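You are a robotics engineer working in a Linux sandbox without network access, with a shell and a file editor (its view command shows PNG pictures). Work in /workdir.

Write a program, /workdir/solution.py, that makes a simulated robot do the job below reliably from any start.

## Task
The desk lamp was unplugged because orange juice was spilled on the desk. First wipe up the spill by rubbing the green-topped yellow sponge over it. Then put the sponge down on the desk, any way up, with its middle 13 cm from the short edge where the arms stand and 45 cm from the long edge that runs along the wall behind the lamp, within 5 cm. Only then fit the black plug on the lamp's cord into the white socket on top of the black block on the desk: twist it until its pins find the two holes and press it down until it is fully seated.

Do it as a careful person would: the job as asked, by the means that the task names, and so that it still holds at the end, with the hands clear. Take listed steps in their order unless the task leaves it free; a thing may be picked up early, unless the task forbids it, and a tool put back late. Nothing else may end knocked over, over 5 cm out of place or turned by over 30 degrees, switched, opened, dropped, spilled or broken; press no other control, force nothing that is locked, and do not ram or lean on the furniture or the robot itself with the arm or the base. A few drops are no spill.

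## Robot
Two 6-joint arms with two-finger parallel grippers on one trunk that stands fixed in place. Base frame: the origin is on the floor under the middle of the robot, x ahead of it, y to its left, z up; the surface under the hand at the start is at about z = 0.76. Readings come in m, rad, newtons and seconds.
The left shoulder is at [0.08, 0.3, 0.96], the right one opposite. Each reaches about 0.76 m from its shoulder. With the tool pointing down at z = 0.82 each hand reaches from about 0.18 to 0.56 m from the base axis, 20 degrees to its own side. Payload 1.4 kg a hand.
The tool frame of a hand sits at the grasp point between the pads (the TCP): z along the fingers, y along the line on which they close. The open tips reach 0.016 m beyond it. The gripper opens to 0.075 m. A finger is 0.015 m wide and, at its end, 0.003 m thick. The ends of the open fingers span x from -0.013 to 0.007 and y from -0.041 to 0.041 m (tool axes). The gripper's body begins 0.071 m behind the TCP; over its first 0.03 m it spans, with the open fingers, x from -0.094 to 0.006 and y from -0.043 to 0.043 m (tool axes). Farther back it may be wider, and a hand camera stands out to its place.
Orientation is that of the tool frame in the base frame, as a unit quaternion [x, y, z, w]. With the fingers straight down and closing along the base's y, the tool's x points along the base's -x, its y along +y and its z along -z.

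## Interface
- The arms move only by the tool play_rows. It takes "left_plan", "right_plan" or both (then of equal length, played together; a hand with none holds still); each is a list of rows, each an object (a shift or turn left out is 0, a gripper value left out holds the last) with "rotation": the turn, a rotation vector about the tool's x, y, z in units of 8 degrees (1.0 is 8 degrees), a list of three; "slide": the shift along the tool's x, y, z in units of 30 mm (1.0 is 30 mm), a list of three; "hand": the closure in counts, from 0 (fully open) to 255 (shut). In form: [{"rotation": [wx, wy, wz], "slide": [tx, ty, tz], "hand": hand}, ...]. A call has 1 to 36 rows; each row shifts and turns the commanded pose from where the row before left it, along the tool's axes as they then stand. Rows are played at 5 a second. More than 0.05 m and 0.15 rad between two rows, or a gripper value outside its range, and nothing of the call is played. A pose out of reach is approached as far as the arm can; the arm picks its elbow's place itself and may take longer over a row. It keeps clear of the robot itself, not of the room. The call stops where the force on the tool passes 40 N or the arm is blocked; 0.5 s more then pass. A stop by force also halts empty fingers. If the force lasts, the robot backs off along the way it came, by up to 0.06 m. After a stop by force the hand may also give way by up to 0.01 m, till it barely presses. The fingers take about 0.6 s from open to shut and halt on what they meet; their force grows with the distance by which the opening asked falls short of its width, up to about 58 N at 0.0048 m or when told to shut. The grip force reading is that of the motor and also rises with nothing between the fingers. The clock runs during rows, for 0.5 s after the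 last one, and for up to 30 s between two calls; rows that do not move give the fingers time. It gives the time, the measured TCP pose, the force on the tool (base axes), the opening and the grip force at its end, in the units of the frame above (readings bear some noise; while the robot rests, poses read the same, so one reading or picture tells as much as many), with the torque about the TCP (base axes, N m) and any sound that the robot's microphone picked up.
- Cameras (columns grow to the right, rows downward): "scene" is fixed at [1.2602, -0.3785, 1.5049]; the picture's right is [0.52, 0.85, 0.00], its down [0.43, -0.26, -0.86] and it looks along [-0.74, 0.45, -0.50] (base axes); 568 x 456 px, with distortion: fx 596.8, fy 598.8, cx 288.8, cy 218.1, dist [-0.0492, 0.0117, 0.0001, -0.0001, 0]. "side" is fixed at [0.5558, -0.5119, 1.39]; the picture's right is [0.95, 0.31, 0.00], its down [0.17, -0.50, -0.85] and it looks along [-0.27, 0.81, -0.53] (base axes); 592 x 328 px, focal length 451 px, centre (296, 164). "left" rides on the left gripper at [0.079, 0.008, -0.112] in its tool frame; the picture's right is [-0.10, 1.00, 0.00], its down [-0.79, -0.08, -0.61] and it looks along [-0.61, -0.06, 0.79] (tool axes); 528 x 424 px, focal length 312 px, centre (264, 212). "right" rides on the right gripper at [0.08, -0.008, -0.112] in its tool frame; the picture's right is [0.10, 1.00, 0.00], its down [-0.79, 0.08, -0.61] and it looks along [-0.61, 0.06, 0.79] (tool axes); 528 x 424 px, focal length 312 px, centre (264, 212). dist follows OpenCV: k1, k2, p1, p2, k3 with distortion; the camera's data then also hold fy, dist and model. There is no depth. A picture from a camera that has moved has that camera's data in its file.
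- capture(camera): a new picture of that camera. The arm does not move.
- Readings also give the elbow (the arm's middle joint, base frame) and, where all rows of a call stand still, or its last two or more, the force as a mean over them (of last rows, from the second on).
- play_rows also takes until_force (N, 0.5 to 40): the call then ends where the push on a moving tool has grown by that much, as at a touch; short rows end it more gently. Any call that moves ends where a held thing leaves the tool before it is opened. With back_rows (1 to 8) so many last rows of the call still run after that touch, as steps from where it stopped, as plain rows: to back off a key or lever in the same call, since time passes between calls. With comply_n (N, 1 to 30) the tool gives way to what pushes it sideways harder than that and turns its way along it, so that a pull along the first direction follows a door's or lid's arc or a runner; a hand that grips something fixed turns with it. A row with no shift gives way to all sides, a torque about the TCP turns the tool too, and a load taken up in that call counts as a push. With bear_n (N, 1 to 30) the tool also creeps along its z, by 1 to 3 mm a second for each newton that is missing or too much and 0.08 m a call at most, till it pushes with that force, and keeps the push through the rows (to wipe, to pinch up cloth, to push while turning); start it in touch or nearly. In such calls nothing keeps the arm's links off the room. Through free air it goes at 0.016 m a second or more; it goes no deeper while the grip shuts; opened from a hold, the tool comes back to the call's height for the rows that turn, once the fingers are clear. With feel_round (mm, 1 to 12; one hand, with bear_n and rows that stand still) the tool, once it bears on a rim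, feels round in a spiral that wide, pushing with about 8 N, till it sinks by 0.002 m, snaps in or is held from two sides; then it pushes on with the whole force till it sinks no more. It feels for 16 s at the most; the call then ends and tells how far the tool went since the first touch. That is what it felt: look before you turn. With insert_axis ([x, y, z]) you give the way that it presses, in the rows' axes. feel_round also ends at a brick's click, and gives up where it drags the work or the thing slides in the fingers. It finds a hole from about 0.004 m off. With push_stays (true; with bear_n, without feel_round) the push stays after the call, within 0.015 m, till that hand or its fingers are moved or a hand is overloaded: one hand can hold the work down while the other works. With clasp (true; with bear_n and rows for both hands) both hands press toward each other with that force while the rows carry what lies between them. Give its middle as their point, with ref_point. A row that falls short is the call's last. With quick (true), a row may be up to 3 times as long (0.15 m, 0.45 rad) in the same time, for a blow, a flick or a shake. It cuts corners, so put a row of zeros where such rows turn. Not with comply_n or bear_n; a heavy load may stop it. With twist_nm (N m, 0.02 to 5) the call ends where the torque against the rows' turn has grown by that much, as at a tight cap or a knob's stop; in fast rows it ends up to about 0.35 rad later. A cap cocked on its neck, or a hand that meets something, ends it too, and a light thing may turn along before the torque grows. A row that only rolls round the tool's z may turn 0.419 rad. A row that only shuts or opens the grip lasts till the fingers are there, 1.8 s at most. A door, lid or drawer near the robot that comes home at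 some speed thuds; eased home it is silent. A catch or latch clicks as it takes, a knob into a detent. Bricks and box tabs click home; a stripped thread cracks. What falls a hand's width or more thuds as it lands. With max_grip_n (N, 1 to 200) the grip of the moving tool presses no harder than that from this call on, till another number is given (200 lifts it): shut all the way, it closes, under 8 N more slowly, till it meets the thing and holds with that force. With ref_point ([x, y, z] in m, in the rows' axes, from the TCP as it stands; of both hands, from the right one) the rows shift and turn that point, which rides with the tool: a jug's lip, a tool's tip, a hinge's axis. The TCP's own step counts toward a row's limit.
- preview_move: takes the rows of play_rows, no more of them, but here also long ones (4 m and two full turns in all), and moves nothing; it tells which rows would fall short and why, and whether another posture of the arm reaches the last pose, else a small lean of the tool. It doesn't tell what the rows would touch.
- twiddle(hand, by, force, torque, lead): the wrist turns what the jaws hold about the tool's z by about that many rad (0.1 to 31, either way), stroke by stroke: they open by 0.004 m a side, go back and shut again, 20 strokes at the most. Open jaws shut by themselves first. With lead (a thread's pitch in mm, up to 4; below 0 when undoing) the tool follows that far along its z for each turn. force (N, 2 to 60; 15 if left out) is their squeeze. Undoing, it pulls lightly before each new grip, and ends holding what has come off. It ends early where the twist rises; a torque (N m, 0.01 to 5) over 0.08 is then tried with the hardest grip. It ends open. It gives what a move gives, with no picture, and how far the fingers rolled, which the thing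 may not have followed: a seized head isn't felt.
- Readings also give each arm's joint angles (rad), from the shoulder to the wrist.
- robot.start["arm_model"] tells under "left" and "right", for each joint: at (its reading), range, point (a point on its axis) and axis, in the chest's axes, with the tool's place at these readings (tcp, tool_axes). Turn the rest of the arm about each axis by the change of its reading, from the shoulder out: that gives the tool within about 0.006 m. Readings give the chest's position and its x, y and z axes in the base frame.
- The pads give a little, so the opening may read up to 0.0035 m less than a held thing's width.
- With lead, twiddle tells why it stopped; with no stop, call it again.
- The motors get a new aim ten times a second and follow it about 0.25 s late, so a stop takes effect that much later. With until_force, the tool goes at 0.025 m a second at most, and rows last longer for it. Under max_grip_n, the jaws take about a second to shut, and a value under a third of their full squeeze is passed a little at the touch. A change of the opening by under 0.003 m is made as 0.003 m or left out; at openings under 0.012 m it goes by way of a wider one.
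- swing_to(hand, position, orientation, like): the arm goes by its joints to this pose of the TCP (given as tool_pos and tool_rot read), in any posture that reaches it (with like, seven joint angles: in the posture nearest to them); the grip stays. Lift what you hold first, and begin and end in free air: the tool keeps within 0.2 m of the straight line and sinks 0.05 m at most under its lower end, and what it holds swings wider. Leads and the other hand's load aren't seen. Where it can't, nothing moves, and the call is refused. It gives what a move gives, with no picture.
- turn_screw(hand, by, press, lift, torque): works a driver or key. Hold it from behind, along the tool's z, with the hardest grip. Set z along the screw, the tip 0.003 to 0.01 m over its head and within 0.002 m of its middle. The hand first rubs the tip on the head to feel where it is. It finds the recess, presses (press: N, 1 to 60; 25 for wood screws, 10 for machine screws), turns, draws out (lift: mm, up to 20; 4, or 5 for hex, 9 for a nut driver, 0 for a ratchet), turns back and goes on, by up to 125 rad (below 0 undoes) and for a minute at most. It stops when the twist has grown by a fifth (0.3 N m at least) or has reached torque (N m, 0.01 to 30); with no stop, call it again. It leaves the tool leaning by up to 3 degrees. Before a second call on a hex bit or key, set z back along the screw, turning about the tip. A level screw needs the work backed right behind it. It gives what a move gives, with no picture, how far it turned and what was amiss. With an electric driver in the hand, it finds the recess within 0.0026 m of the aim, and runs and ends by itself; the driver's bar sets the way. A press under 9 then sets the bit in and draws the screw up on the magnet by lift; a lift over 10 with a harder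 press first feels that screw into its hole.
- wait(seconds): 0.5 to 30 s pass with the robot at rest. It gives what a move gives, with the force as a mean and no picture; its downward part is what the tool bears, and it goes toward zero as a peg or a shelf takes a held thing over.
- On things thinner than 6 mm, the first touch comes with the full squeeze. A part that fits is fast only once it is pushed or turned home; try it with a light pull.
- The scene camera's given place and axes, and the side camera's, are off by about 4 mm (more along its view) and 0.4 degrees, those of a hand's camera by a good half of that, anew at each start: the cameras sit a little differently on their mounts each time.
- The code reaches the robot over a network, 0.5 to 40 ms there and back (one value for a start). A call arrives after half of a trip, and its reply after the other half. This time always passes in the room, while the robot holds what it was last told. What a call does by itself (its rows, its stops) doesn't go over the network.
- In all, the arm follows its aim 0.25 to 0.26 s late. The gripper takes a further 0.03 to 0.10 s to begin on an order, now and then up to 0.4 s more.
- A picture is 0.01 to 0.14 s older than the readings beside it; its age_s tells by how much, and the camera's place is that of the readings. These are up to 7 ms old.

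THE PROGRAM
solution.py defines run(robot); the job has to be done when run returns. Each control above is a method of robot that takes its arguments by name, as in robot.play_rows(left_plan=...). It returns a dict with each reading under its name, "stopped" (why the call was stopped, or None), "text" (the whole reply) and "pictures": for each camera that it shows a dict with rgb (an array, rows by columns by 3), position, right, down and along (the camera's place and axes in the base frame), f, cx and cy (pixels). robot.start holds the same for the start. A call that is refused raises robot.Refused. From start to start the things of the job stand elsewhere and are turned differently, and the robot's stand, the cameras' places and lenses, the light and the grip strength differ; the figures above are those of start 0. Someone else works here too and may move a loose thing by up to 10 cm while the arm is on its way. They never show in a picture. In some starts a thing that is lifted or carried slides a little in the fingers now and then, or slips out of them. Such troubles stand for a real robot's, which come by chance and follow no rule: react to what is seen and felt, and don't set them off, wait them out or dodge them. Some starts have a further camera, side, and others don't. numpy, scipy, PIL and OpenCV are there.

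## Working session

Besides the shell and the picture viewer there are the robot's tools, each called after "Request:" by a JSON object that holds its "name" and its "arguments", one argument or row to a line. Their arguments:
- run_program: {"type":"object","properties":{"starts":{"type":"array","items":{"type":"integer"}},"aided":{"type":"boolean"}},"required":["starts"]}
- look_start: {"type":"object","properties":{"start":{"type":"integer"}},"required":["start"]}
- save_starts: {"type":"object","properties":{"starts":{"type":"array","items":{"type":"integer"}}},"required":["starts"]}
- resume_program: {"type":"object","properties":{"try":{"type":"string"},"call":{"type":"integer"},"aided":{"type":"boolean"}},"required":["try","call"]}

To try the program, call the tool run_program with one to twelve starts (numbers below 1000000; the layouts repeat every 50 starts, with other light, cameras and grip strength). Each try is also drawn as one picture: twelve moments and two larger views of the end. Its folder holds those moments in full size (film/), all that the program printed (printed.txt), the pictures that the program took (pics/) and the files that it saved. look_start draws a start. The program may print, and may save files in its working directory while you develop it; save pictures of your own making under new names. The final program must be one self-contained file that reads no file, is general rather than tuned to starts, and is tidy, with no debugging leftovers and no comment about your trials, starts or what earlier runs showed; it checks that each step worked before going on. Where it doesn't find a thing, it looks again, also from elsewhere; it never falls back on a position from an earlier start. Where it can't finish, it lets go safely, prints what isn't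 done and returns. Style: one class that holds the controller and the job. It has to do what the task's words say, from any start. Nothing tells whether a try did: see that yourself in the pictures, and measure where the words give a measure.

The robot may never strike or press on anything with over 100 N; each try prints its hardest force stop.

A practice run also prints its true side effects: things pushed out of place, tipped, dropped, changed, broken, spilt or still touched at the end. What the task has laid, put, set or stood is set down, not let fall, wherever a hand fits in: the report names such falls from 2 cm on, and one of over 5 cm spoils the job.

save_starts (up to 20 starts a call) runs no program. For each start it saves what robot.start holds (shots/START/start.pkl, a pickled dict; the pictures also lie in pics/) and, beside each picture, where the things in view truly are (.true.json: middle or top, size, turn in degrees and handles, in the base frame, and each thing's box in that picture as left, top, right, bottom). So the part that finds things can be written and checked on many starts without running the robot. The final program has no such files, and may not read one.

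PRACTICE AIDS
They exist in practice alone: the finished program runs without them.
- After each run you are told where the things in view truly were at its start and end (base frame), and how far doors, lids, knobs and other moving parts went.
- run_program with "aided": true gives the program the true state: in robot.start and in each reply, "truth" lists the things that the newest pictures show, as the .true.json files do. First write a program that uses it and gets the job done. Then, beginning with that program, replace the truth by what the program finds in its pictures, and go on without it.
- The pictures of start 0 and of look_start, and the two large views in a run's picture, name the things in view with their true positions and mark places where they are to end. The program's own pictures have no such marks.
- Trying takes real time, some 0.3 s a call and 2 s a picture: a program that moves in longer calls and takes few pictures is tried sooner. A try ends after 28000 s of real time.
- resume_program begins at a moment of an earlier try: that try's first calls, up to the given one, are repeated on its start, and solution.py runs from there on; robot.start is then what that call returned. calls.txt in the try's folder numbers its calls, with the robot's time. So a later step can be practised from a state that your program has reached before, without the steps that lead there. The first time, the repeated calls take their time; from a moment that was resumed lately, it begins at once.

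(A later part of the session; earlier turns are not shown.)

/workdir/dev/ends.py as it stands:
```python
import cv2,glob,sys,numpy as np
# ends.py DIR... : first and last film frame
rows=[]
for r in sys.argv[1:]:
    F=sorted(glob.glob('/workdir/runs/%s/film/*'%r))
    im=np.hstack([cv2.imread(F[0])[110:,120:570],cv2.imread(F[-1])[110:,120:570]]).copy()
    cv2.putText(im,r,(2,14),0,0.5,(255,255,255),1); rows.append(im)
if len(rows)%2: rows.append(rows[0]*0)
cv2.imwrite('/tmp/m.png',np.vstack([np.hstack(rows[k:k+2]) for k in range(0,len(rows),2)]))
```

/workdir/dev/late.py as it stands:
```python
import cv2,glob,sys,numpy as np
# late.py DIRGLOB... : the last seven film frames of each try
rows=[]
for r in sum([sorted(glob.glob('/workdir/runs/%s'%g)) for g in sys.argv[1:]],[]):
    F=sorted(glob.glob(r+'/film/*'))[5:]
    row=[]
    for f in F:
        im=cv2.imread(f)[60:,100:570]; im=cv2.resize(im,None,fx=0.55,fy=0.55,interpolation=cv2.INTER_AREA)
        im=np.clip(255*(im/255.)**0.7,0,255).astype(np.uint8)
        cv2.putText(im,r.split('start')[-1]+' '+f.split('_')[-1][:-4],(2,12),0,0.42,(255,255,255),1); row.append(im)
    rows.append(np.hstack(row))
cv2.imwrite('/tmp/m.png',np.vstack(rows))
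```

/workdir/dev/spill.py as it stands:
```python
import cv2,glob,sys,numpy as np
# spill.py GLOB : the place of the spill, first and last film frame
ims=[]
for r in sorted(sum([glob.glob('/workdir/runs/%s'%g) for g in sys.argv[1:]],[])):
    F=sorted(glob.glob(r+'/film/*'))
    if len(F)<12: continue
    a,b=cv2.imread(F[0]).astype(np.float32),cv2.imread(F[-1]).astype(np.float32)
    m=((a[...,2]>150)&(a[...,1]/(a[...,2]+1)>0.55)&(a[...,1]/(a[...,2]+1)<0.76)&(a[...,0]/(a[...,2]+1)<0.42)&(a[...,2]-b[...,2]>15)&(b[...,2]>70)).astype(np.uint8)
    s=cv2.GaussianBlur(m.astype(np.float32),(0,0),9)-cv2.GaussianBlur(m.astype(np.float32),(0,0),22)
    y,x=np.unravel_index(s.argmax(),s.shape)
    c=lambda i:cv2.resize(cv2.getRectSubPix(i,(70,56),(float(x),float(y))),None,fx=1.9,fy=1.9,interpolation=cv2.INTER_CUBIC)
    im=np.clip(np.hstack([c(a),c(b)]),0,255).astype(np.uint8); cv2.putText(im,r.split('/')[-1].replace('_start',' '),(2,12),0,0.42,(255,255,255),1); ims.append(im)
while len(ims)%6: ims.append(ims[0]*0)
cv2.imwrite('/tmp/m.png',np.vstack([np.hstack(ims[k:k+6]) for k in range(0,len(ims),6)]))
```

```bash
cd /workdir && cat src/*.py > solution.py; ls runs | tail -2; python3 dev/rep.py 062 2021
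```

```text
061_start2021
062_start2021
== 2021
 19 plug [685.0 162.1 775.8] tilt 18 pins 146 match 0.54 sure 0.12 n5 ([0.668, 0.15, 0.788], 120.0, 19)
 19 shift -0.88 [604.4 250.5 781.4] tilt 25
 19 take True 72 merit -1.08/c0.1
 34 took p [687.8 167.5 807.2] az -11 lean 61 F [-8.7, 1.2, 2.1] w 0.0246 ([0.671, 0.149, 0.787], 119.0, 27)
 40 inspect [-1.3 -0.4 1.3] [5.8 -6.4 -26.1] 0.61
 41 attitude -1.09 tilt 0
 41 attitude -1.09 tilt 0
 41 shift -0.36 [604.4 250.5 781.4] tilt 25
 46 laid p [600.0 242.2 809.5] az -11 lean 64 F [-1.5, 1.1, 0.9] w 0.0246 ([0.588, 0.236, 0.791], 126.0, 27)
 70 plug [612.5 230.9 776.8] tilt 103 pins 11 match 0.64 sure 0.07 n5 ([0.598, 0.212, 0.778], -31.0, 105)
 70 shift -1.05 [592.4 212.0 778.0] tilt 90
 70 shift -4.10 [638.2 195.6 778.0] tilt 90
 70 shift -3.25 [539.5 278.9 778.0] tilt 90
 70 take False -110 merit 0.47/c0.0
 84 took p [618.8 226.7 783.1] az -250 lean 19 F [-5.1, -0.1, 2.2] w 0.035 ([0.602, 0.212, 0.778], -27.0, 104)
 92 laid p [595.6 203.6 786.7] az -251 lean 21 F [-7.7, -0.4, 2.9] w 0.035 ([0.581, 0.192, 0.778], 14.0, 91)
115 plug [592.7 212.0 775.0] tilt 88 pins 40 match 0.69 sure 0.05 n5 ([0.581, 0.193, 0.778], 37.0, 90)
115 shift -0.15 [546.9 279.5 778.0] tilt 90
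115 take False 110 merit 1.00/c0.0
136 took p [595.0 204.9 783.1] az -51 lean 22 F [-4.9, 1.4, -1.0] w 0.035 ([0.583, 0.193, 0.778], 37.0, 90)
144 laid p [547.9 275.1 783.0] az -86 lean 20 F [-5.5, -0.2, 3.6] w 0.035 ([0.533, 0.262, 0.778], -2.0, 92)
148 ! ['left hand out of reach, approached as far as the arm can: ro']
167 plug [548.2 285.6 775.5] tilt 90 pins 21 match 0.84 sure 0.24 n5 ([0.535, 0.263, 0.778], 19.0, 90)
167 shift 0.34 [578.2 291.9 780.9] tilt 25
167 take False 80 merit 0.69/c0.0
181 took p [549.5 279.8 780.1] az -68 lean 16 F [2.3, -1.3, 2.9] w 0.035 ([0.535, 0.26, 0.778], 11.0, 97)
189 laid p [577.3 294.3 787.7] az -56 lean 55 F [-2.4, 0.5, 2.3] w 0.035 ([0.563, 0.274, 0.794], 80.0, 33)
211 plug [580.1 268.4 774.8] tilt 89 pins 23 match 0.80 sure 0.13 n5 ([0.565, 0.245, 0.778], 17.0, 90)
211 shift 0.11 [570.0 307.6 778.0] tilt 90
211 take True 82 merit 0.36/c0.0
225 took p [587.4 241.1 783.2] az -70 lean 26 F [-4.1, -0.1, 2.2] w 0.025 ([0.566, 0.245, 0.778], 1.0, 95)
230 inspect [-0.3 0.1 -0.2] [3.6 -3.4 5.8] 0.52
231 attitude -1.01 tilt 0
231 attitude -1.01 tilt 0
231 shift 0.11 [601.1 276.6 778.0] tilt 90
238 laid p [593.1 249.4 788.8] az -107 lean 5 F [4.0, 0.1, 2.9] w 0.025 ([0.585, 0.259, 0.778], -17.0, 91)
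259 plug [593.8 285.1 774.5] tilt 89 pins 17 match 0.73 sure 0.33 n5 ([0.577, 0.262, 0.778], 4.0, 90)
259 shift 0.04 [550.4 292.5 778.0] tilt 90
259 take False -70 merit 0.57/c0.0
272 took p [593.0 275.5 781.5] az -260 lean 23 F [4.3, -0.5, 2.0] w 0.035 ([0.576, 0.261, 0.778], 5.0, 90)
280 laid p [544.4 285.9 780.8] az 41 lean 24 F [1.3, -0.7, 2.6] w 0.0349 ([0.526, 0.275, 0.778], -52.0, 91)
302 plug [532.9 302.1 775.3] tilt 89 pins 16 match 0.83 sure 0.28 n5 ([0.518, 0.279, 0.778], 13.0, 90)
302 take True 63 merit 0.94/c0.0
317 took p [540.9 267.4 786.5] az -74 lean 30 F [-3.8, 1.3, 1.7] w 0.0238 ([0.522, 0.281, 0.778], -8.0, 105)
323 inspect [2.1 0.2 -0.8] [7.2 -11.9 1.5] 0.60
324 attitude 0.96 tilt 0
324 attitude 0.96 tilt 0
331 sight off [-0.2 0.6 12.8] slip 0 track 0 p [585.9 385.2 869.2] az 36 lean 76 F [-1.2, -0.8, 2.0] w 0.0238 ([0.579, 0.379, 0.85], 174.0, 4)
340 sight off [-11.5 -9.6 -7.4] slip 0 track 0 p [575.7 375.9 849.3] az 32 lean 74 F [4.7, 0.5, -1.5] w 0.024 ([0.573, 0.372, 0.831], 166.0, 19)
342 press R15.5 [2.6, 0.6, 12.3] lean 72 0.024
343 press Q15.5 [-2.5, 0.1, 13.7] lean 72 0.024
344 press R15.5 [-0.2, -0.3, 11.1] lean 72 0.024
345 press Q15.5 [0.6, 1.8, 12.9] lean 71 0.024
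346 press R15.5 [-0.7, 1.1, 13.0] lean 73 0.0238
347 press Q15.5 [1.9, -0.1, 12.3] lean 72 0.0238
348 press R15.5 [-2.4, 1.1, 11.7] lean 72 0.024
349 press Q15.2 [1.0, 0.9, 12.2] lean 70 0.024
350 press R15.2 [2.3, 0.8, 14.0] lean 74 0.0238
351 press Q15.5 [2.1, 0.5, 9.8] lean 74 0.0238
352 press R15.5 [0.7, 0.9, 13.8] lean 72 0.0238
353 press Q15.2 [-1.3, 0.1, 11.8] lean 71 0.0238
366 gap None p [508.5 383.7 881.8] az -0 lean 61 F [0.8, -0.5, 2.2] w 0.0749 ([0.584, 0.388, 0.823], -16.0, 90)
387 plug [599.2 391.6 821.1] tilt 89 pins 166 match 0.74 sure 0.18 n5 ([0.584, 0.388, 0.823], -16.0, 90)
387 shift 0.24 [560.1 222.5 778.0] tilt 90
387 take False -110 merit 0.62/c0.0
402 took p [601.9 399.5 827.1] az -105 lean 21 F [-8.3, 0.2, -0.1] w 0.0346 ([0.589, 0.388, 0.823], -16.0, 90)
410 laid p [561.8 230.4 782.6] az -106 lean 29 F [-2.1, 0.6, 1.7] w 0.0346 ([0.542, 0.212, 0.785], -18.0, 91)
424 plug [575.9 225.7 774.8] tilt 89 pins 12 match 0.79 sure 0.45 n3 ([0.555, 0.223, 0.778], 10.0, 90)
424 take True 72 merit 1.00/c0.0
437 took p [571.9 256.0 783.9] az -258 lean 19 F [-3.2, -0.2, 1.0] w 0.0245 ([0.558, 0.224, 0.778], 12.0, 90)
442 inspect [-1.1 -0.8 3.3] [0.7 2.3 1.7] 0.60
443 attitude 0.97 tilt 0
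443 attitude 0.97 tilt 0
449 sight off [-0.4 -0.6 13.1] slip 0 track 0 p [590.2 389.0 868.8] az 29 lean 71 F [-0.7, -0.4, 0.9] w 0.0245 ([0.579, 0.378, 0.849], 1.0, 2)
457 sight off [-0.2 -1.5 -10.7] slip 0 track 0 p [590.3 389.8 845.0] az 27 lean 71 F [1.0, 0.4, -1.4] w 0.0245 ([0.579, 0.38, 0.826], 0.0, 1)
459 press R6.5 [3.4, 1.2, 10.2] lean 68 0.0245
460 press Q4.5 [2.3, 0.6, 10.5] lean 68 0.0245
461 press R3.8 [4.0, 0.7, 7.1] lean 68 0.0245
462 press Q1.8 [4.8, 1.4, 9.4] lean 67 0.0245
463 press R1.5 [6.1, 0.5, 9.8] lean 68 0.0245
464 ! ['heard: snap']
464 press Q0.5 [4.8, 0.8, 9.6] lean 67 0.0245
465 press R0.5 [0.6, -0.7, 10.2] lean 67 0.0245
466 press Q0.2 [4.4, -0.5, 7.8] lean 66 0.0245
480 gap 0.2 match 0.79 p [510.6 383.9 880.8] az -0 lean 61 F [-0.6, -0.9, 1.5] w 0.0746 ([0.58, 0.38, 0.816], 0.0, 0)
```

```bash
cd /workdir && cat src/*.py | diff - solution.py && echo same && python3 -m py_compile solution.py && diff /tmp/final_v1.py solution.py; grep -n "pickle\|open(\|truth" solution.py; awk 'length>130' solution.py | wc -l; cp -r src /tmp/src_bak11; python3 dev/spill.py '060_*'
```

```text
same
61a62,65
> # Rounds of pictures of the plug, as swing, lean and height of the hand: from both sides, from the left, from the right.
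> PLUG_OUTLOOKS = [[(-40, 20, 0.92), (40, 20, 0.92), (0, 45, 0.9), (-35, 50, 0.89), (35, 50, 0.89)],
>                  [(-35, 35, 0.91), (10, 25, 0.92), (-10, 45, 0.9), (-45, 50, 0.89), (15, 50, 0.89)],
>                  [(35, 35, 0.91), (-10, 25, 0.92), (10, 45, 0.9), (45, 50, 0.89), (-15, 50, 0.89)]]
1621c1625
<     def measure_plug(self, guess, floor):
---
>     def measure_plug(self, guess, floor, outlooks):
1624c1628
<         for swing, lean, height in ((-40, 20, 0.92), (40, 20, 0.92), (0, 45, 0.9), (-35, 50, 0.89), (35, 50, 0.89)):
---
>         for swing, lean, height in outlooks:
1679a1684,1685
>         """Measure the plug's pose; a place that has been tried in vain is pictured from other sides the next time."""
>         tried = []
1681c1687,1688
<             plug = self.measure_plug(guess, floor)
---
>             repeats = sum(np.linalg.norm(guess - other) < 0.04 for other in tried)
>             plug = self.measure_plug(guess, floor, PLUG_OUTLOOKS[repeats % len(PLUG_OUTLOOKS)])
1684a1692
>             tried.append(guess)
0
```

View /tmp/m.png

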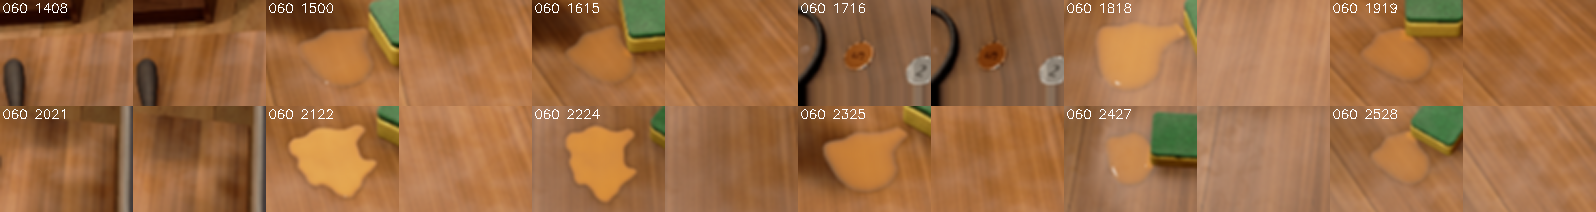

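```bash
cd /workdir && python3 dev/ends.py 060_start1408 060_start1716
```

```text
(no output)
```

View /tmp/m.png

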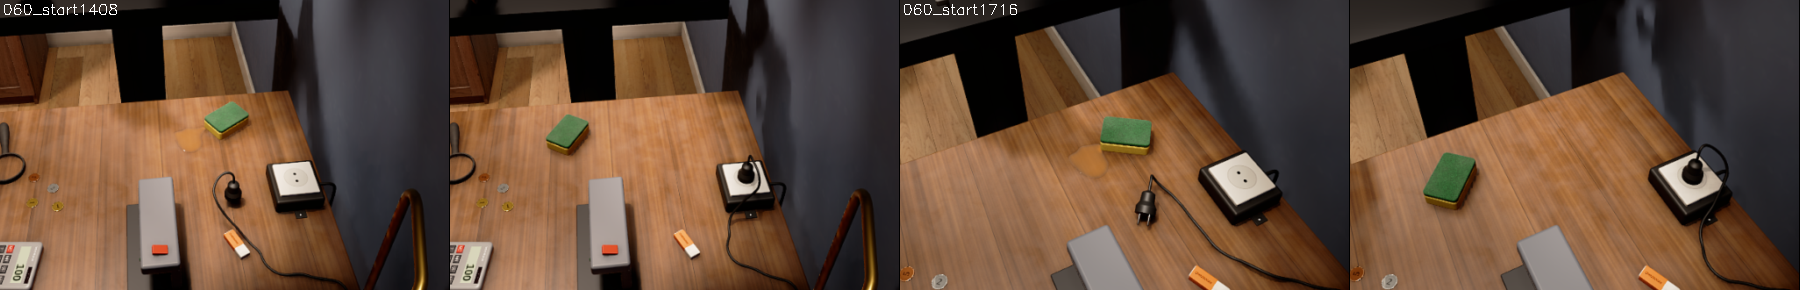

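Request:
{"name": "run_program", "arguments": {
  "starts": [2671,2730,2831,2933,3034,3136,3237,3339,3440,3542,3643,3745]
}}

```text
start 2671: the program ran to its end; ended at 220 s after 162 calls; force stops 0; side effects: none; picture: runs/063_start2671/film.png
truly, at the start (base frame, m): sponge middle [0.383, 0.25, 0.776]; desk middle [1.185, -0.18, 0.38], turned 0.0 degrees; lamp plug middle [0.653, 0.172, 0.789], turned 105.0 degrees; desk socket middle [0.58, 0.38, 0.794], turned 0.0 degrees; coin middle [0.48, -0.185, 0.761], turned 150.0 degrees; coin middle [0.515, -0.14, 0.761], turned 50.0 degrees; magnifying glass middle [0.4, -0.26, 0.769], turned 12.0 degrees; coin middle [0.565, -0.125, 0.761], turned 100.0 degrees; coin middle [0.55, -0.18, 0.761], turned 0.0 degrees
truly, at the end (base frame, m): sponge middle [0.38, -0.001, 0.776]; desk middle [1.185, -0.18, 0.38], turned 0.0 degrees; lamp plug middle [0.58, 0.38, 0.816], turned 180.0 degrees; desk socket middle [0.58, 0.38, 0.794], turned 0.0 degrees; magnifying glass middle [0.4, -0.26, 0.769], turned 12.0 degrees; ruler middle [0.5, -0.355, 0.761], turned 1.0 degrees; coin middle [0.48, -0.185, 0.761], turned 150.0 degrees; coin middle [0.515, -0.14, 0.761], turned 50.0 degrees; coin middle [0.55, -0.18, 0.761], turned 0.0 degrees; coin middle [0.565, -0.125, 0.761], turned 100.0 degrees; lamp cord middle [0.669, 0.39, 0.808]
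truly, parts that move: note checker switch turns from -12 (shut) to 12 (open) degrees: -12 at the start, -12 to -12 on the way, -12 at the end; desk lamp switch turns from -12 (shut) to 12 (open) degrees: 12 at the start, 12 to 12 on the way, 12 at the end
The job is done.

start 2730: the program ran to its end; ended at 228 s after 172 calls; force stops 0; side effects: none; picture: runs/063_start2730/film.png
truly, at the start (base frame, m): sponge middle [0.539, 0.254, 0.776]; desk middle [1.335, -0.18, 0.38], turned 0.0 degrees; lamp plug middle [0.703, 0.261, 0.789], turned -94.0 degrees; desk socket middle [0.73, 0.38, 0.794], turned 0.0 degrees; magnifying glass middle [0.55, -0.26, 0.769], turned 12.0 degrees
truly, at the end (base frame, m): sponge middle [0.53, -0.001, 0.776]; desk middle [1.335, -0.18, 0.38], turned 0.0 degrees; lamp plug middle [0.73, 0.38, 0.816], turned 0.0 degrees; desk socket middle [0.73, 0.38, 0.794], turned 0.0 degrees; magnifying glass middle [0.55, -0.26, 0.769], turned 12.0 degrees; coin middle [0.63, -0.185, 0.761], turned 150.0 degrees; ruler middle [0.65, -0.355, 0.761], turned 1.0 degrees
truly, parts that move: note checker switch turns from -12 (shut) to 12 (open) degrees: -12 at the start, -12 to -12 on the way, -12 at the end; desk lamp switch turns from -12 (shut) to 12 (open) degrees: 12 at the start, 12 to 12 on the way, 12 at the end
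The job is done.

start 2831: the program ran to its end; ended at 264 s after 201 calls; force stops 0; side effects: none; picture: runs/063_start2831/film.png
truly, at the start (base frame, m): sponge middle [0.525, 0.148, 0.776]; desk middle [1.335, -0.28, 0.38], turned 0.0 degrees; lamp plug middle [0.618, 0.147, 0.778], turned -157.0 degrees; desk socket middle [0.73, 0.28, 0.794], turned 0.0 degrees
truly, at the end (base frame, m): sponge middle [0.537, -0.097, 0.776]; desk middle [1.335, -0.28, 0.38], turned 0.0 degrees; lamp plug middle [0.73, 0.28, 0.816], turned 180.0 degrees; desk socket middle [0.73, 0.28, 0.794], turned 0.0 degrees; magnifying glass middle [0.55, -0.36, 0.769], turned 12.0 degrees; coin middle [0.63, -0.285, 0.761], turned 150.0 degrees; coin middle [0.665, -0.24, 0.761], turned 50.0 degrees
truly, parts that move: note checker switch turns from -12 (shut) to 12 (open) degrees: -12 at the start, -12 to -12 on the way, -12 at the end; desk lamp switch turns from -12 (shut) to 12 (open) degrees: 12 at the start, 12 to 12 on the way, 12 at the end
The job is done.

start 2933: the program ran to its end; ended at 249 s after 183 calls; force stops 0; side effects: none; picture: runs/063_start2933/film.png
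truly, at the start (base frame, m): sponge middle [0.424, 0.266, 0.776]; desk middle [1.235, -0.18, 0.38], turned 0.0 degrees; lamp plug middle [0.541, 0.175, 0.789], turned 99.0 degrees; desk socket middle [0.63, 0.38, 0.794], turned 0.0 degrees; coin middle [0.53, -0.185, 0.761], turned 150.0 degrees; magnifying glass middle [0.45, -0.26, 0.769], turned 12.0 degrees; coin middle [0.565, -0.14, 0.761], turned 50.0 degrees; coin middle [0.615, -0.125, 0.761], turned 100.0 degrees; coin middle [0.6, -0.18, 0.761], turned 0.0 degrees; lamp cord middle [0.709, 0.299, 0.783]
truly, at the end (base frame, m): sponge middle [0.432, 0.003, 0.776]; desk middle [1.235, -0.18, 0.38], turned 0.0 degrees; lamp plug middle [0.63, 0.38, 0.816], turned 0.0 degrees; desk socket middle [0.63, 0.38, 0.794], turned 0.0 degrees; magnifying glass middle [0.45, -0.26, 0.769], turned 12.0 degrees; coin middle [0.53, -0.185, 0.761], turned 150.0 degrees; ruler middle [0.55, -0.355, 0.761], turned 1.0 degrees; coin middle [0.565, -0.14, 0.761], turned 50.0 degrees; coin middle [0.6, -0.18, 0.761], turned 0.0 degrees; coin middle [0.615, -0.125, 0.761], turned 100.0 degrees
truly, parts that move: note checker switch turns from -12 (shut) to 12 (open) degrees: -12 at the start, -12 to -12 on the way, -12 at the end; desk lamp switch turns from -12 (shut) to 12 (open) degrees: 12 at the start, 12 to 12 on the way, 12 at the end
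The job is done.

start 3034: the program ran to its end; ended at 202 s after 151 calls; force stops 0; side effects: none; picture: runs/063_start3034/film.png
truly, at the start (base frame, m): sponge middle [0.341, 0.246, 0.776]; desk middle [1.135, -0.18, 0.38], turned 0.0 degrees; lamp plug middle [0.499, 0.172, 0.789], turned -52.0 degrees; desk socket middle [0.53, 0.38, 0.794], turned 0.0 degrees; magnifying glass middle [0.35, -0.26, 0.769], turned 12.0 degrees; ruler middle [0.45, -0.355, 0.761], turned 1.0 degrees; coin middle [0.43, -0.185, 0.761], turned 150.0 degrees; coin middle [0.5, -0.18, 0.761], turned 0.0 degrees; coin middle [0.465, -0.14, 0.761], turned 50.0 degrees; coin middle [0.515, -0.125, 0.761], turned 100.0 degrees; calculator middle [0.65, -0.22, 0.77], turned -8.0 degrees; lamp cord middle [0.641, 0.279, 0.787]; highlighter middle [0.76, -0.27, 0.769], turned 75.0 degrees; usb stick middle [0.74, -0.12, 0.764], turned 40.0 degrees; eraser middle [0.65, 0.235, 0.766], turned 25.0 degrees; note checker middle [0.63, 0.07, 0.804], turned 0.0 degrees
truly, at the end (base frame, m): sponge middle [0.334, 0.004, 0.776]; desk middle [1.135, -0.18, 0.38], turned 0.0 degrees; lamp plug middle [0.53, 0.38, 0.816], turned 0.0 degrees; desk socket middle [0.53, 0.38, 0.794], turned 0.0 degrees; magnifying glass middle [0.35, -0.26, 0.769], turned 12.0 degrees; ruler middle [0.45, -0.355, 0.761], turned 1.0 degrees; coin middle [0.43, -0.185, 0.761], turned 150.0 degrees; coin middle [0.465, -0.14, 0.761], turned 50.0 degrees; coin middle [0.5, -0.18, 0.761], turned 0.0 degrees; coin middle [0.515, -0.125, 0.761], turned 100.0 degrees; lamp cord middle [0.643, 0.375, 0.793]; eraser middle [0.65, 0.235, 0.766], turned 25.0 degrees; calculator middle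 [0.65, -0.22, 0.77], turned -8.0 degrees; note checker middle [0.63, 0.07, 0.804], turned 0.0 degrees
truly, parts that move: note checker switch turns from -12 (shut) to 12 (open) degrees: -12 at the start, -12 to -12 on the way, -12 at the end; desk lamp switch turns from -12 (shut) to 12 (open) degrees: 12 at the start, 12 to 12 on the way, 12 at the end
The job is done.

start 3136: the program ran to its end; ended at 217 s after 159 calls; force stops 0; side effects: none; picture: runs/063_start3136/film.png
truly, at the start (base frame, m): sponge middle [0.339, 0.262, 0.776]; desk middle [1.135, -0.18, 0.38], turned 0.0 degrees; lamp plug middle [0.494, 0.256, 0.781], turned -148.0 degrees; desk socket middle [0.53, 0.38, 0.794], turned 0.0 degrees; coin middle [0.465, -0.14, 0.761], turned 50.0 degrees; coin middle [0.43, -0.185, 0.761], turned 150.0 degrees; coin middle [0.515, -0.125, 0.761], turned 100.0 degrees; magnifying glass middle [0.35, -0.26, 0.769], turned 12.0 degrees; coin middle [0.5, -0.18, 0.761], turned 0.0 degrees; note checker middle [0.63, 0.07, 0.804], turned 0.0 degrees; lamp cord middle [0.606, 0.335, 0.77]
truly, at the end (base frame, m): sponge middle [0.335, 0.005, 0.776]; desk middle [1.135, -0.18, 0.38], turned 0.0 degrees; lamp plug middle [0.53, 0.38, 0.816], turned -180.0 degrees; desk socket middle [0.53, 0.38, 0.794], turned 0.0 degrees; magnifying glass middle [0.35, -0.26, 0.769], turned 12.0 degrees; ruler middle [0.45, -0.355, 0.761], turned 1.0 degrees; coin middle [0.43, -0.185, 0.761], turned 150.0 degrees; coin middle [0.465, -0.14, 0.761], turned 50.0 degrees; coin middle [0.5, -0.18, 0.761], turned 0.0 degrees; coin middle [0.515, -0.125, 0.761], turned 100.0 degrees; lamp cord middle [0.632, 0.38, 0.799]; eraser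 middle [0.65, 0.235, 0.766], turned 25.0 degrees; calculator middle [0.65, -0.22, 0.77], turned -8.0 degrees; note checker middle [0.63, 0.07, 0.804], turned 0.0 degrees
truly, parts that move: note checker switch turns from -12 (shut) to 12 (open) degrees: -12 at the start, -12 to -12 on the way, -12 at the end; desk lamp switch turns from -12 (shut) to 12 (open) degrees: 12 at the start, 12 to 12 on the way, 12 at the end
The job is done.

start 3237: the program ran to its end; ended at 235 s after 176 calls; force stops 0; side effects: none; picture: runs/063_start3237/film.png
truly, at the start (base frame, m): sponge middle [0.426, 0.221, 0.776]; desk middle [1.235, -0.23, 0.38], turned 0.0 degrees; lamp plug middle [0.548, 0.191, 0.779], turned -145.0 degrees; desk socket middle [0.63, 0.33, 0.794], turned 0.0 degrees; coin middle [0.53, -0.235, 0.761], turned 150.0 degrees; coin middle [0.565, -0.19, 0.761], turned 50.0 degrees; magnifying glass middle [0.45, -0.31, 0.769], turned 12.0 degrees; lamp cord middle [0.694, 0.287, 0.767]; coin middle [0.615, -0.175, 0.761], turned 100.0 degrees
truly, at the end (base frame, m): sponge middle [0.436, -0.047, 0.776]; desk middle [1.235, -0.23, 0.38], turned 0.0 degrees; lamp plug middle [0.63, 0.33, 0.816], turned -180.0 degrees; desk socket middle [0.63, 0.33, 0.794], turned 0.0 degrees; magnifying glass middle [0.45, -0.31, 0.769], turned 12.0 degrees; coin middle [0.53, -0.235, 0.761], turned 150.0 degrees; ruler middle [0.55, -0.405, 0.761], turned 1.0 degrees; coin middle [0.565, -0.19, 0.761], turned 50.0 degrees; coin middle [0.6, -0.23, 0.761], turned 0.0 degrees; coin middle [0.615, -0.175, 0.761], turned 100.0 degrees
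truly, parts that move: note checker switch turns from -12 (shut) to 12 (open) degrees: -12 at the start, -12 to -12 on the way, -12 at the end; desk lamp switch turns from -12 (shut) to 12 (open) degrees: 12 at the start, 12 to 12 on the way, 12 at the end
The job is done.

start 3339: the program ran to its end; ended at 202 s after 154 calls; force stops 0; side effects: none; picture: runs/063_start3339/film.png
truly, at the start (base frame, m): sponge middle [0.319, 0.251, 0.776]; desk middle [1.135, -0.18, 0.38], turned 0.0 degrees; lamp plug middle [0.468, 0.261, 0.778], turned 0.0 degrees; desk socket middle [0.53, 0.38, 0.794], turned 0.0 degrees; magnifying glass middle [0.35, -0.26, 0.769], turned 12.0 degrees; ruler middle [0.45, -0.355, 0.761], turned 1.0 degrees; coin middle [0.43, -0.185, 0.761], turned 150.0 degrees; coin middle [0.5, -0.18, 0.761], turned 0.0 degrees; coin middle [0.465, -0.14, 0.761], turned 50.0 degrees; coin middle [0.515, -0.125, 0.761], turned 100.0 degrees; calculator middle [0.65, -0.22, 0.77], turned -8.0 degrees; highlighter middle [0.76, -0.27, 0.769], turned 75.0 degrees; usb stick middle [0.74, -0.12, 0.764], turned 40.0 degrees; lamp cord middle [0.63, 0.295, 0.77]
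truly, at the end (base frame, m): sponge middle [0.337, -0.001, 0.776]; desk middle [1.135, -0.18, 0.38], turned 0.0 degrees; lamp plug middle [0.53, 0.38, 0.816], turned 0.0 degrees; desk socket middle [0.53, 0.38, 0.794], turned 0.0 degrees; magnifying glass middle [0.35, -0.26, 0.769], turned 12.0 degrees; ruler middle [0.45, -0.355, 0.761], turned 1.0 degrees; coin middle [0.43, -0.185, 0.761], turned 150.0 degrees; coin middle [0.465, -0.14, 0.761], turned 50.0 degrees; coin middle [0.5, -0.18, 0.761], turned 0.0 degrees; coin middle [0.515, -0.125, 0.761], turned 100.0 degrees; lamp cord middle [0.654, 0.354, 0.8]; eraser middle [0.65, 0.235, 0.766], turned 25.0 degrees; calculator middle [0.65, -0.22, 0.77], turned -8.0 degrees; note checker middle [0.63, 0.07, 0.804], turned 0.0 degrees
truly, parts that move: note checker switch turns from -12 (shut) to 12 (open) degrees: -12 at the start, -12 to -12 on the way, -12 at the end; desk lamp switch turns from -12 (shut) to 12 (open) degrees: 12 at the start, 12 to 12 on the way, 12 at the end
The job is done.

start 3440: the program ran to its end; ended at 303 s after 223 calls; force stops 0; side effects: none; picture: runs/063_start3440/film.png
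truly, at the start (base frame, m): sponge middle [0.368, 0.214, 0.776]; desk middle [1.185, -0.23, 0.38], turned 0.0 degrees; lamp plug middle [0.521, 0.091, 0.78], turned -120.0 degrees; desk socket middle [0.58, 0.33, 0.794], turned 0.0 degrees; coin middle [0.515, -0.19, 0.761], turned 50.0 degrees; coin middle [0.48, -0.235, 0.761], turned 150.0 degrees; magnifying glass middle [0.4, -0.31, 0.769], turned 12.0 degrees; coin middle [0.565, -0.175, 0.761], turned 100.0 degrees; coin middle [0.55, -0.23, 0.761], turned 0.0 degrees; lamp cord middle [0.684, 0.222, 0.772]; note checker middle [0.68, 0.02, 0.804], turned 0.0 degrees
truly, at the end (base frame, m): sponge middle [0.381, -0.047, 0.776]; desk middle [1.185, -0.23, 0.38], turned 0.0 degrees; lamp plug middle [0.58, 0.33, 0.816], turned 0.0 degrees; desk socket middle [0.58, 0.33, 0.794], turned 0.0 degrees; magnifying glass middle [0.4, -0.31, 0.769], turned 12.0 degrees; coin middle [0.48, -0.235, 0.761], turned 150.0 degrees; ruler middle [0.5, -0.405, 0.761], turned 1.0 degrees; coin middle [0.515, -0.19, 0.761], turned 50.0 degrees; coin middle [0.55, -0.23, 0.761], turned 0.0 degrees; coin middle [0.565, -0.175, 0.761], turned 100.0 degrees; lamp cord middle [0.691, 0.328, 0.791]
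truly, parts that move: note checker switch turns from -12 (shut) to 12 (open) degrees: -12 at the start, -12 to -12 on the way, -12 at the end; desk lamp switch turns from -12 (shut) to 12 (open) degrees: 12 at the start, 12 to 12 on the way, 12 at the end
The job is done.

start 3542: the program ran to its end; ended at 206 s after 152 calls; force stops 0; side effects: none; picture: runs/063_start3542/film.png
truly, at the start (base frame, m): sponge middle [0.388, 0.272, 0.776]; desk middle [1.185, -0.18, 0.38], turned 0.0 degrees; lamp plug middle [0.574, 0.187, 0.789], turned 78.0 degrees; desk socket middle [0.58, 0.38, 0.794], turned 0.0 degrees; coin middle [0.48, -0.185, 0.761], turned 150.0 degrees; coin middle [0.515, -0.14, 0.761], turned 50.0 degrees; magnifying glass middle [0.4, -0.26, 0.769], turned 12.0 degrees; coin middle [0.565, -0.125, 0.761], turned 100.0 degrees; coin middle [0.55, -0.18, 0.761], turned 0.0 degrees
truly, at the end (base frame, m): sponge middle [0.388, 0.006, 0.776]; desk middle [1.185, -0.18, 0.38], turned 0.0 degrees; lamp plug middle [0.58, 0.38, 0.816], turned 0.0 degrees; desk socket middle [0.58, 0.38, 0.794], turned 0.0 degrees; magnifying glass middle [0.4, -0.26, 0.769], turned 12.0 degrees; ruler middle [0.5, -0.355, 0.761], turned 1.0 degrees; coin middle [0.48, -0.185, 0.761], turned 150.0 degrees; coin middle [0.515, -0.14, 0.761], turned 50.0 degrees; coin middle [0.55, -0.18, 0.761], turned 0.0 degrees; coin middle [0.565, -0.125, 0.761], turned 100.0 degrees; lamp cord middle [0.708, 0.35, 0.799]
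truly, parts that move: note checker switch turns from -12 (shut) to 12 (open) degrees: -12 at the start, -12 to -12 on the way, -12 at the end; desk lamp switch turns from -12 (shut) to 12 (open) degrees: 12 at the start, 12 to 12 on the way, 12 at the end
The job is done.

start 3643: the program ran to its end; ended at 306 s after 229 calls; force stops 0; side effects: none; picture: runs/063_start3643/film.png
truly, at the start (base frame, m): sponge middle [0.534, 0.171, 0.776]; desk middle [1.335, -0.28, 0.38], turned 0.0 degrees; lamp plug middle [0.636, 0.176, 0.778], turned -160.0 degrees; desk socket middle [0.73, 0.28, 0.794], turned 0.0 degrees
truly, at the end (base frame, m): sponge middle [0.533, -0.095, 0.776]; desk middle [1.335, -0.28, 0.38], turned 0.0 degrees; lamp plug middle [0.73, 0.28, 0.816], turned -180.0 degrees; desk socket middle [0.73, 0.28, 0.794], turned 0.0 degrees; magnifying glass middle [0.55, -0.36, 0.769], turned 12.0 degrees; coin middle [0.63, -0.285, 0.761], turned 150.0 degrees; coin middle [0.665, -0.24, 0.761], turned 50.0 degrees
truly, parts that move: note checker switch turns from -12 (shut) to 12 (open) degrees: -12 at the start, -12 to -12 on the way, -12 at the end; desk lamp switch turns from -12 (shut) to 12 (open) degrees: 12 at the start, 12 to 12 on the way, 12 at the end
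The job is done.

start 3745: the program ran to its end; ended at 207 s after 154 calls; force stops 0; side effects: none; picture: runs/063_start3745/film.png
truly, at the start (base frame, m): sponge middle [0.366, 0.26, 0.776]; desk middle [1.185, -0.18, 0.38], turned 0.0 degrees; lamp plug middle [0.479, 0.335, 0.789], turned -134.0 degrees; desk socket middle [0.58, 0.38, 0.794], turned 0.0 degrees; magnifying glass middle [0.4, -0.26, 0.769], turned 12.0 degrees; ruler middle [0.5, -0.355, 0.761], turned 1.0 degrees; coin middle [0.48, -0.185, 0.761], turned 150.0 degrees; coin middle [0.55, -0.18, 0.761], turned 0.0 degrees; coin middle [0.515, -0.14, 0.761], turned 50.0 degrees; coin middle [0.565, -0.125, 0.761], turned 100.0 degrees; calculator middle [0.7, -0.22, 0.77], turned -8.0 degrees; highlighter middle [0.81, -0.27, 0.769], turned 75.0 degrees; usb stick middle [0.79, -0.12, 0.764], turned 40.0 degrees
truly, at the end (base frame, m): sponge middle [0.382, 0.004, 0.776]; desk middle [1.185, -0.18, 0.38], turned 0.0 degrees; lamp plug middle [0.58, 0.38, 0.816], turned 0.0 degrees; desk socket middle [0.58, 0.38, 0.794], turned 0.0 degrees; magnifying glass middle [0.4, -0.26, 0.769], turned 12.0 degrees; ruler middle [0.5, -0.355, 0.761], turned 1.0 degrees; coin middle [0.48, -0.185, 0.761], turned 150.0 degrees; coin middle [0.515, -0.14, 0.761], turned 50.0 degrees; coin middle [0.55, -0.18, 0.761], turned 0.0 degrees; coin middle [0.565, -0.125, 0.761], turned 100.0 degrees; lamp cord middle [0.678, 0.368, 0.799]
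truly, parts that move: note checker switch turns from -12 (shut) to 12 (open) degrees: -12 at the start, -12 to -12 on the way, -12 at the end; desk lamp switch turns from -12 (shut) to 12 (open) degrees: 12 at the start, 12 to 12 on the way, 12 at the end
The job is done.
```

```bash
cd /workdir && python3 dev/spill.py '063_*' && cp /tmp/m.png /tmp/m1.png && python3 dev/late.py 063_start2730 063_start2831 063_start2933 063_start3237 063_start3440 063_start3643
```

```text
(no output)
```

View /tmp/m1.png

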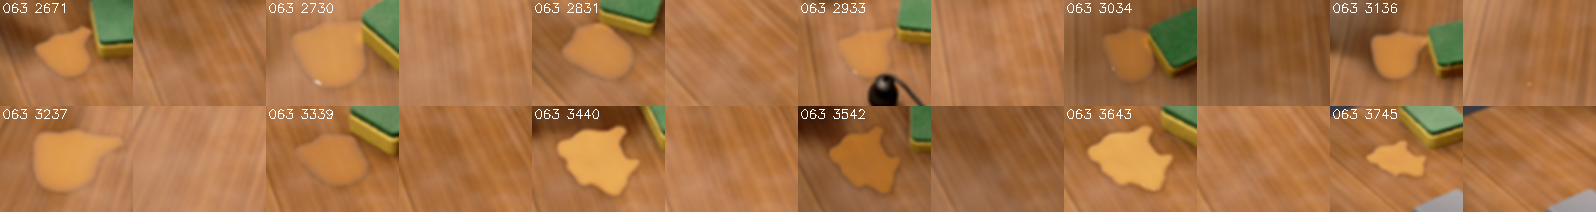

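View /tmp/m.png

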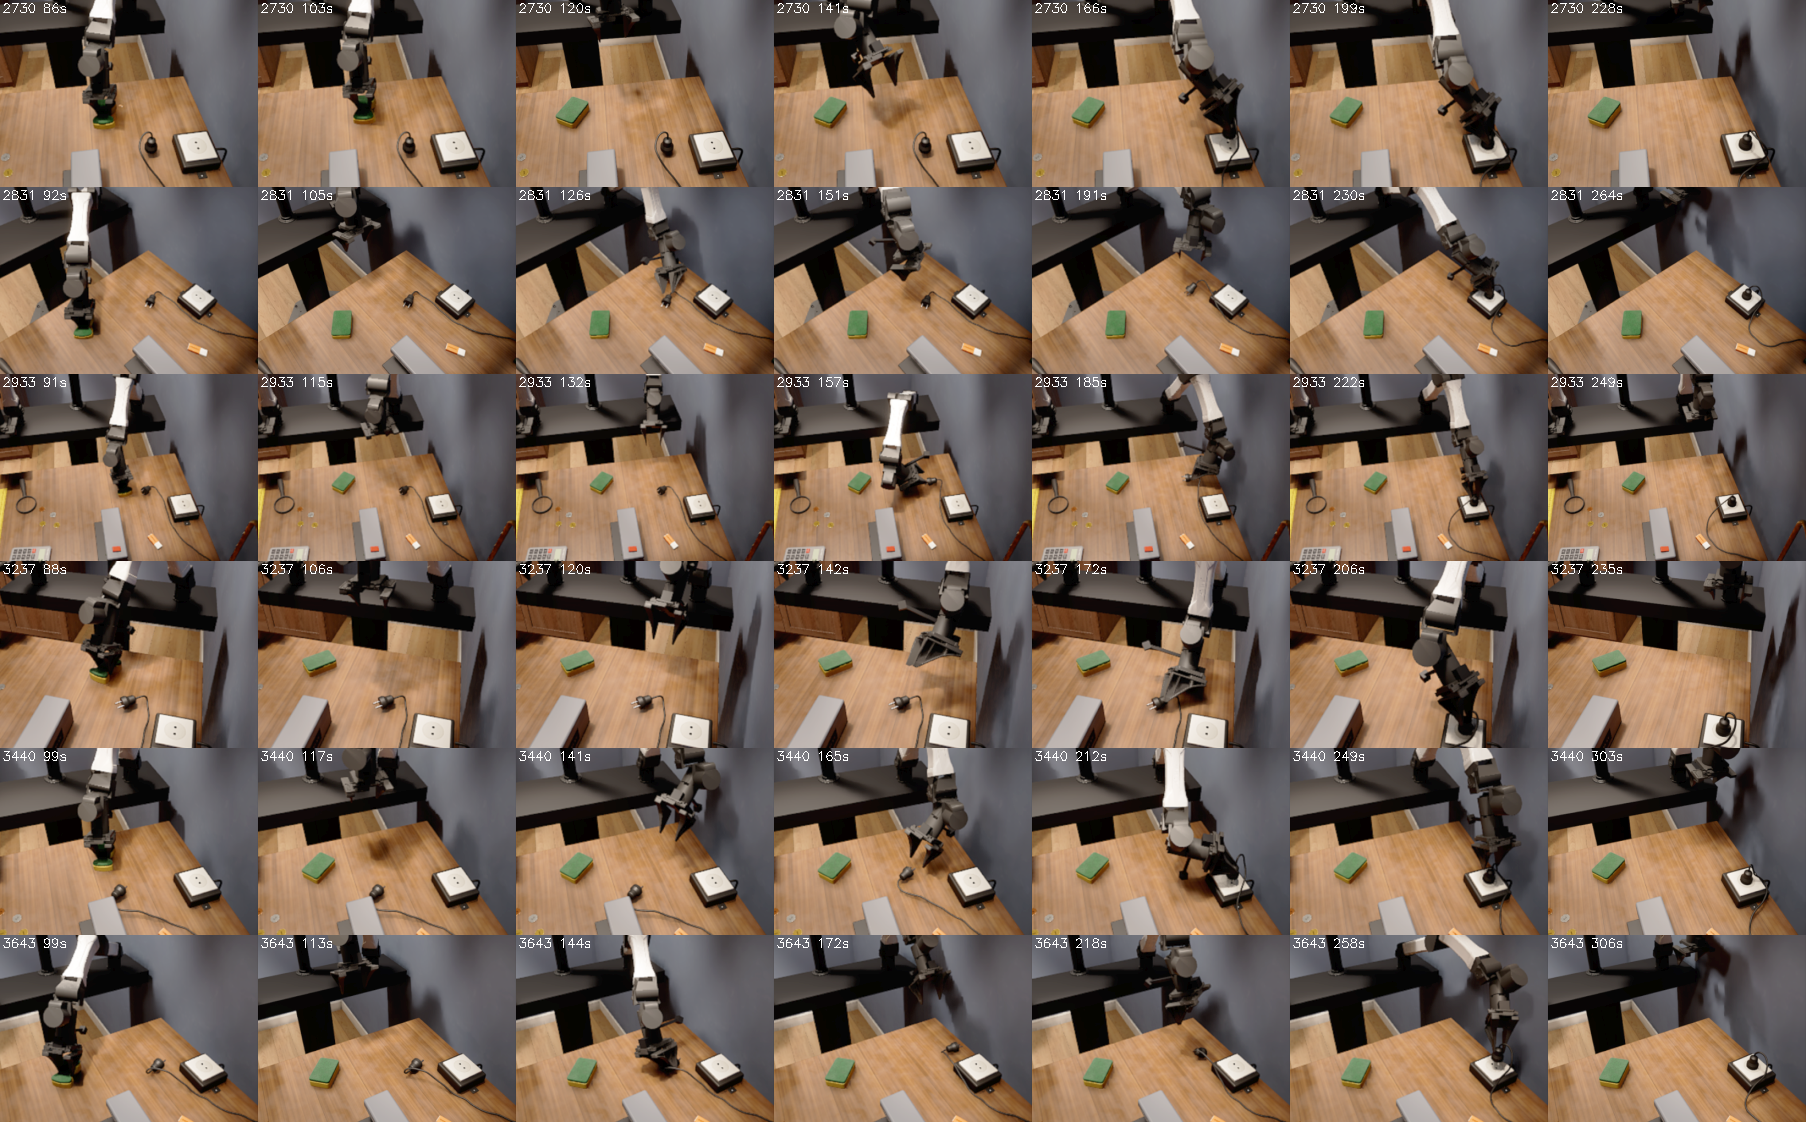

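```bash
cd /workdir && python3 - <<'E'
import cv2,glob,numpy as np
def crop(f,x,y,w,h,s):
    im=cv2.resize(cv2.imread(f)[y:y+h,x:x+w],None,fx=s,fy=s,interpolation=cv2.INTER_CUBIC)
    cv2.putText(im,f.split('start')[1].replace('/film/',' ')[:-4],(2,14),0,0.5,(255,255,255),1); return im
F=sorted(glob.glob('runs/063_start2933/film/*')); G=sorted(glob.glob('runs/063_start3136/film/*'))
a=np.hstack([crop(f,270,210,200,130,1.5) for f in [F[0]]+F[3:7]])
b=np.hstack([crop(f,200,190,300,160,2.5) for f in (G[0],G[-1])])
cv2.imwrite('/tmp/m.png',np.vstack([a,b]))
E
sed -n '/def clean_up/,/def check_sponge/p' src/p_sponge.py
```

```text
    def clean_up(self):
        """Wipe until the desk looks dry, and leave the sponge in its place."""
        along, across = self.desk_axes()
        for place in (self.sponge.middle, self.socket - 0.1 * along - 0.2 * across, self.socket - 0.3 * across):
            juice = self.look_for_juice(place, 0.2)
            if len(juice):
                break
        else:
            raise RuntimeError("the spill was not found")
        spill, wipes = juice, 0
        for _ in range(8):
            hold = self.take_sponge([self.sponge_goal(), juice.mean(0)] if len(juice) else [self.sponge_goal()])
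            if len(juice) == 0 or self.wipe(hold, juice, 7.0 + 1.5 * wipes):
                wipes += len(juice) > 0
                self.put_sponge_down(hold)
            self.let_go(back=0.04 * UP)
            self.find_sponge(self.sponge.middle)
            if len(juice) and wipes:
                juice = self.look_for_juice(spill.mean(0), 0.13, spill, wipes)
            if len(juice) == 0 and np.linalg.norm(self.sponge.middle - self.sponge_goal()) < 0.025:
                return
        raise RuntimeError("juice is left on the desk" if len(juice) else "the sponge is not in its place")

    def check_sponge(self):
```

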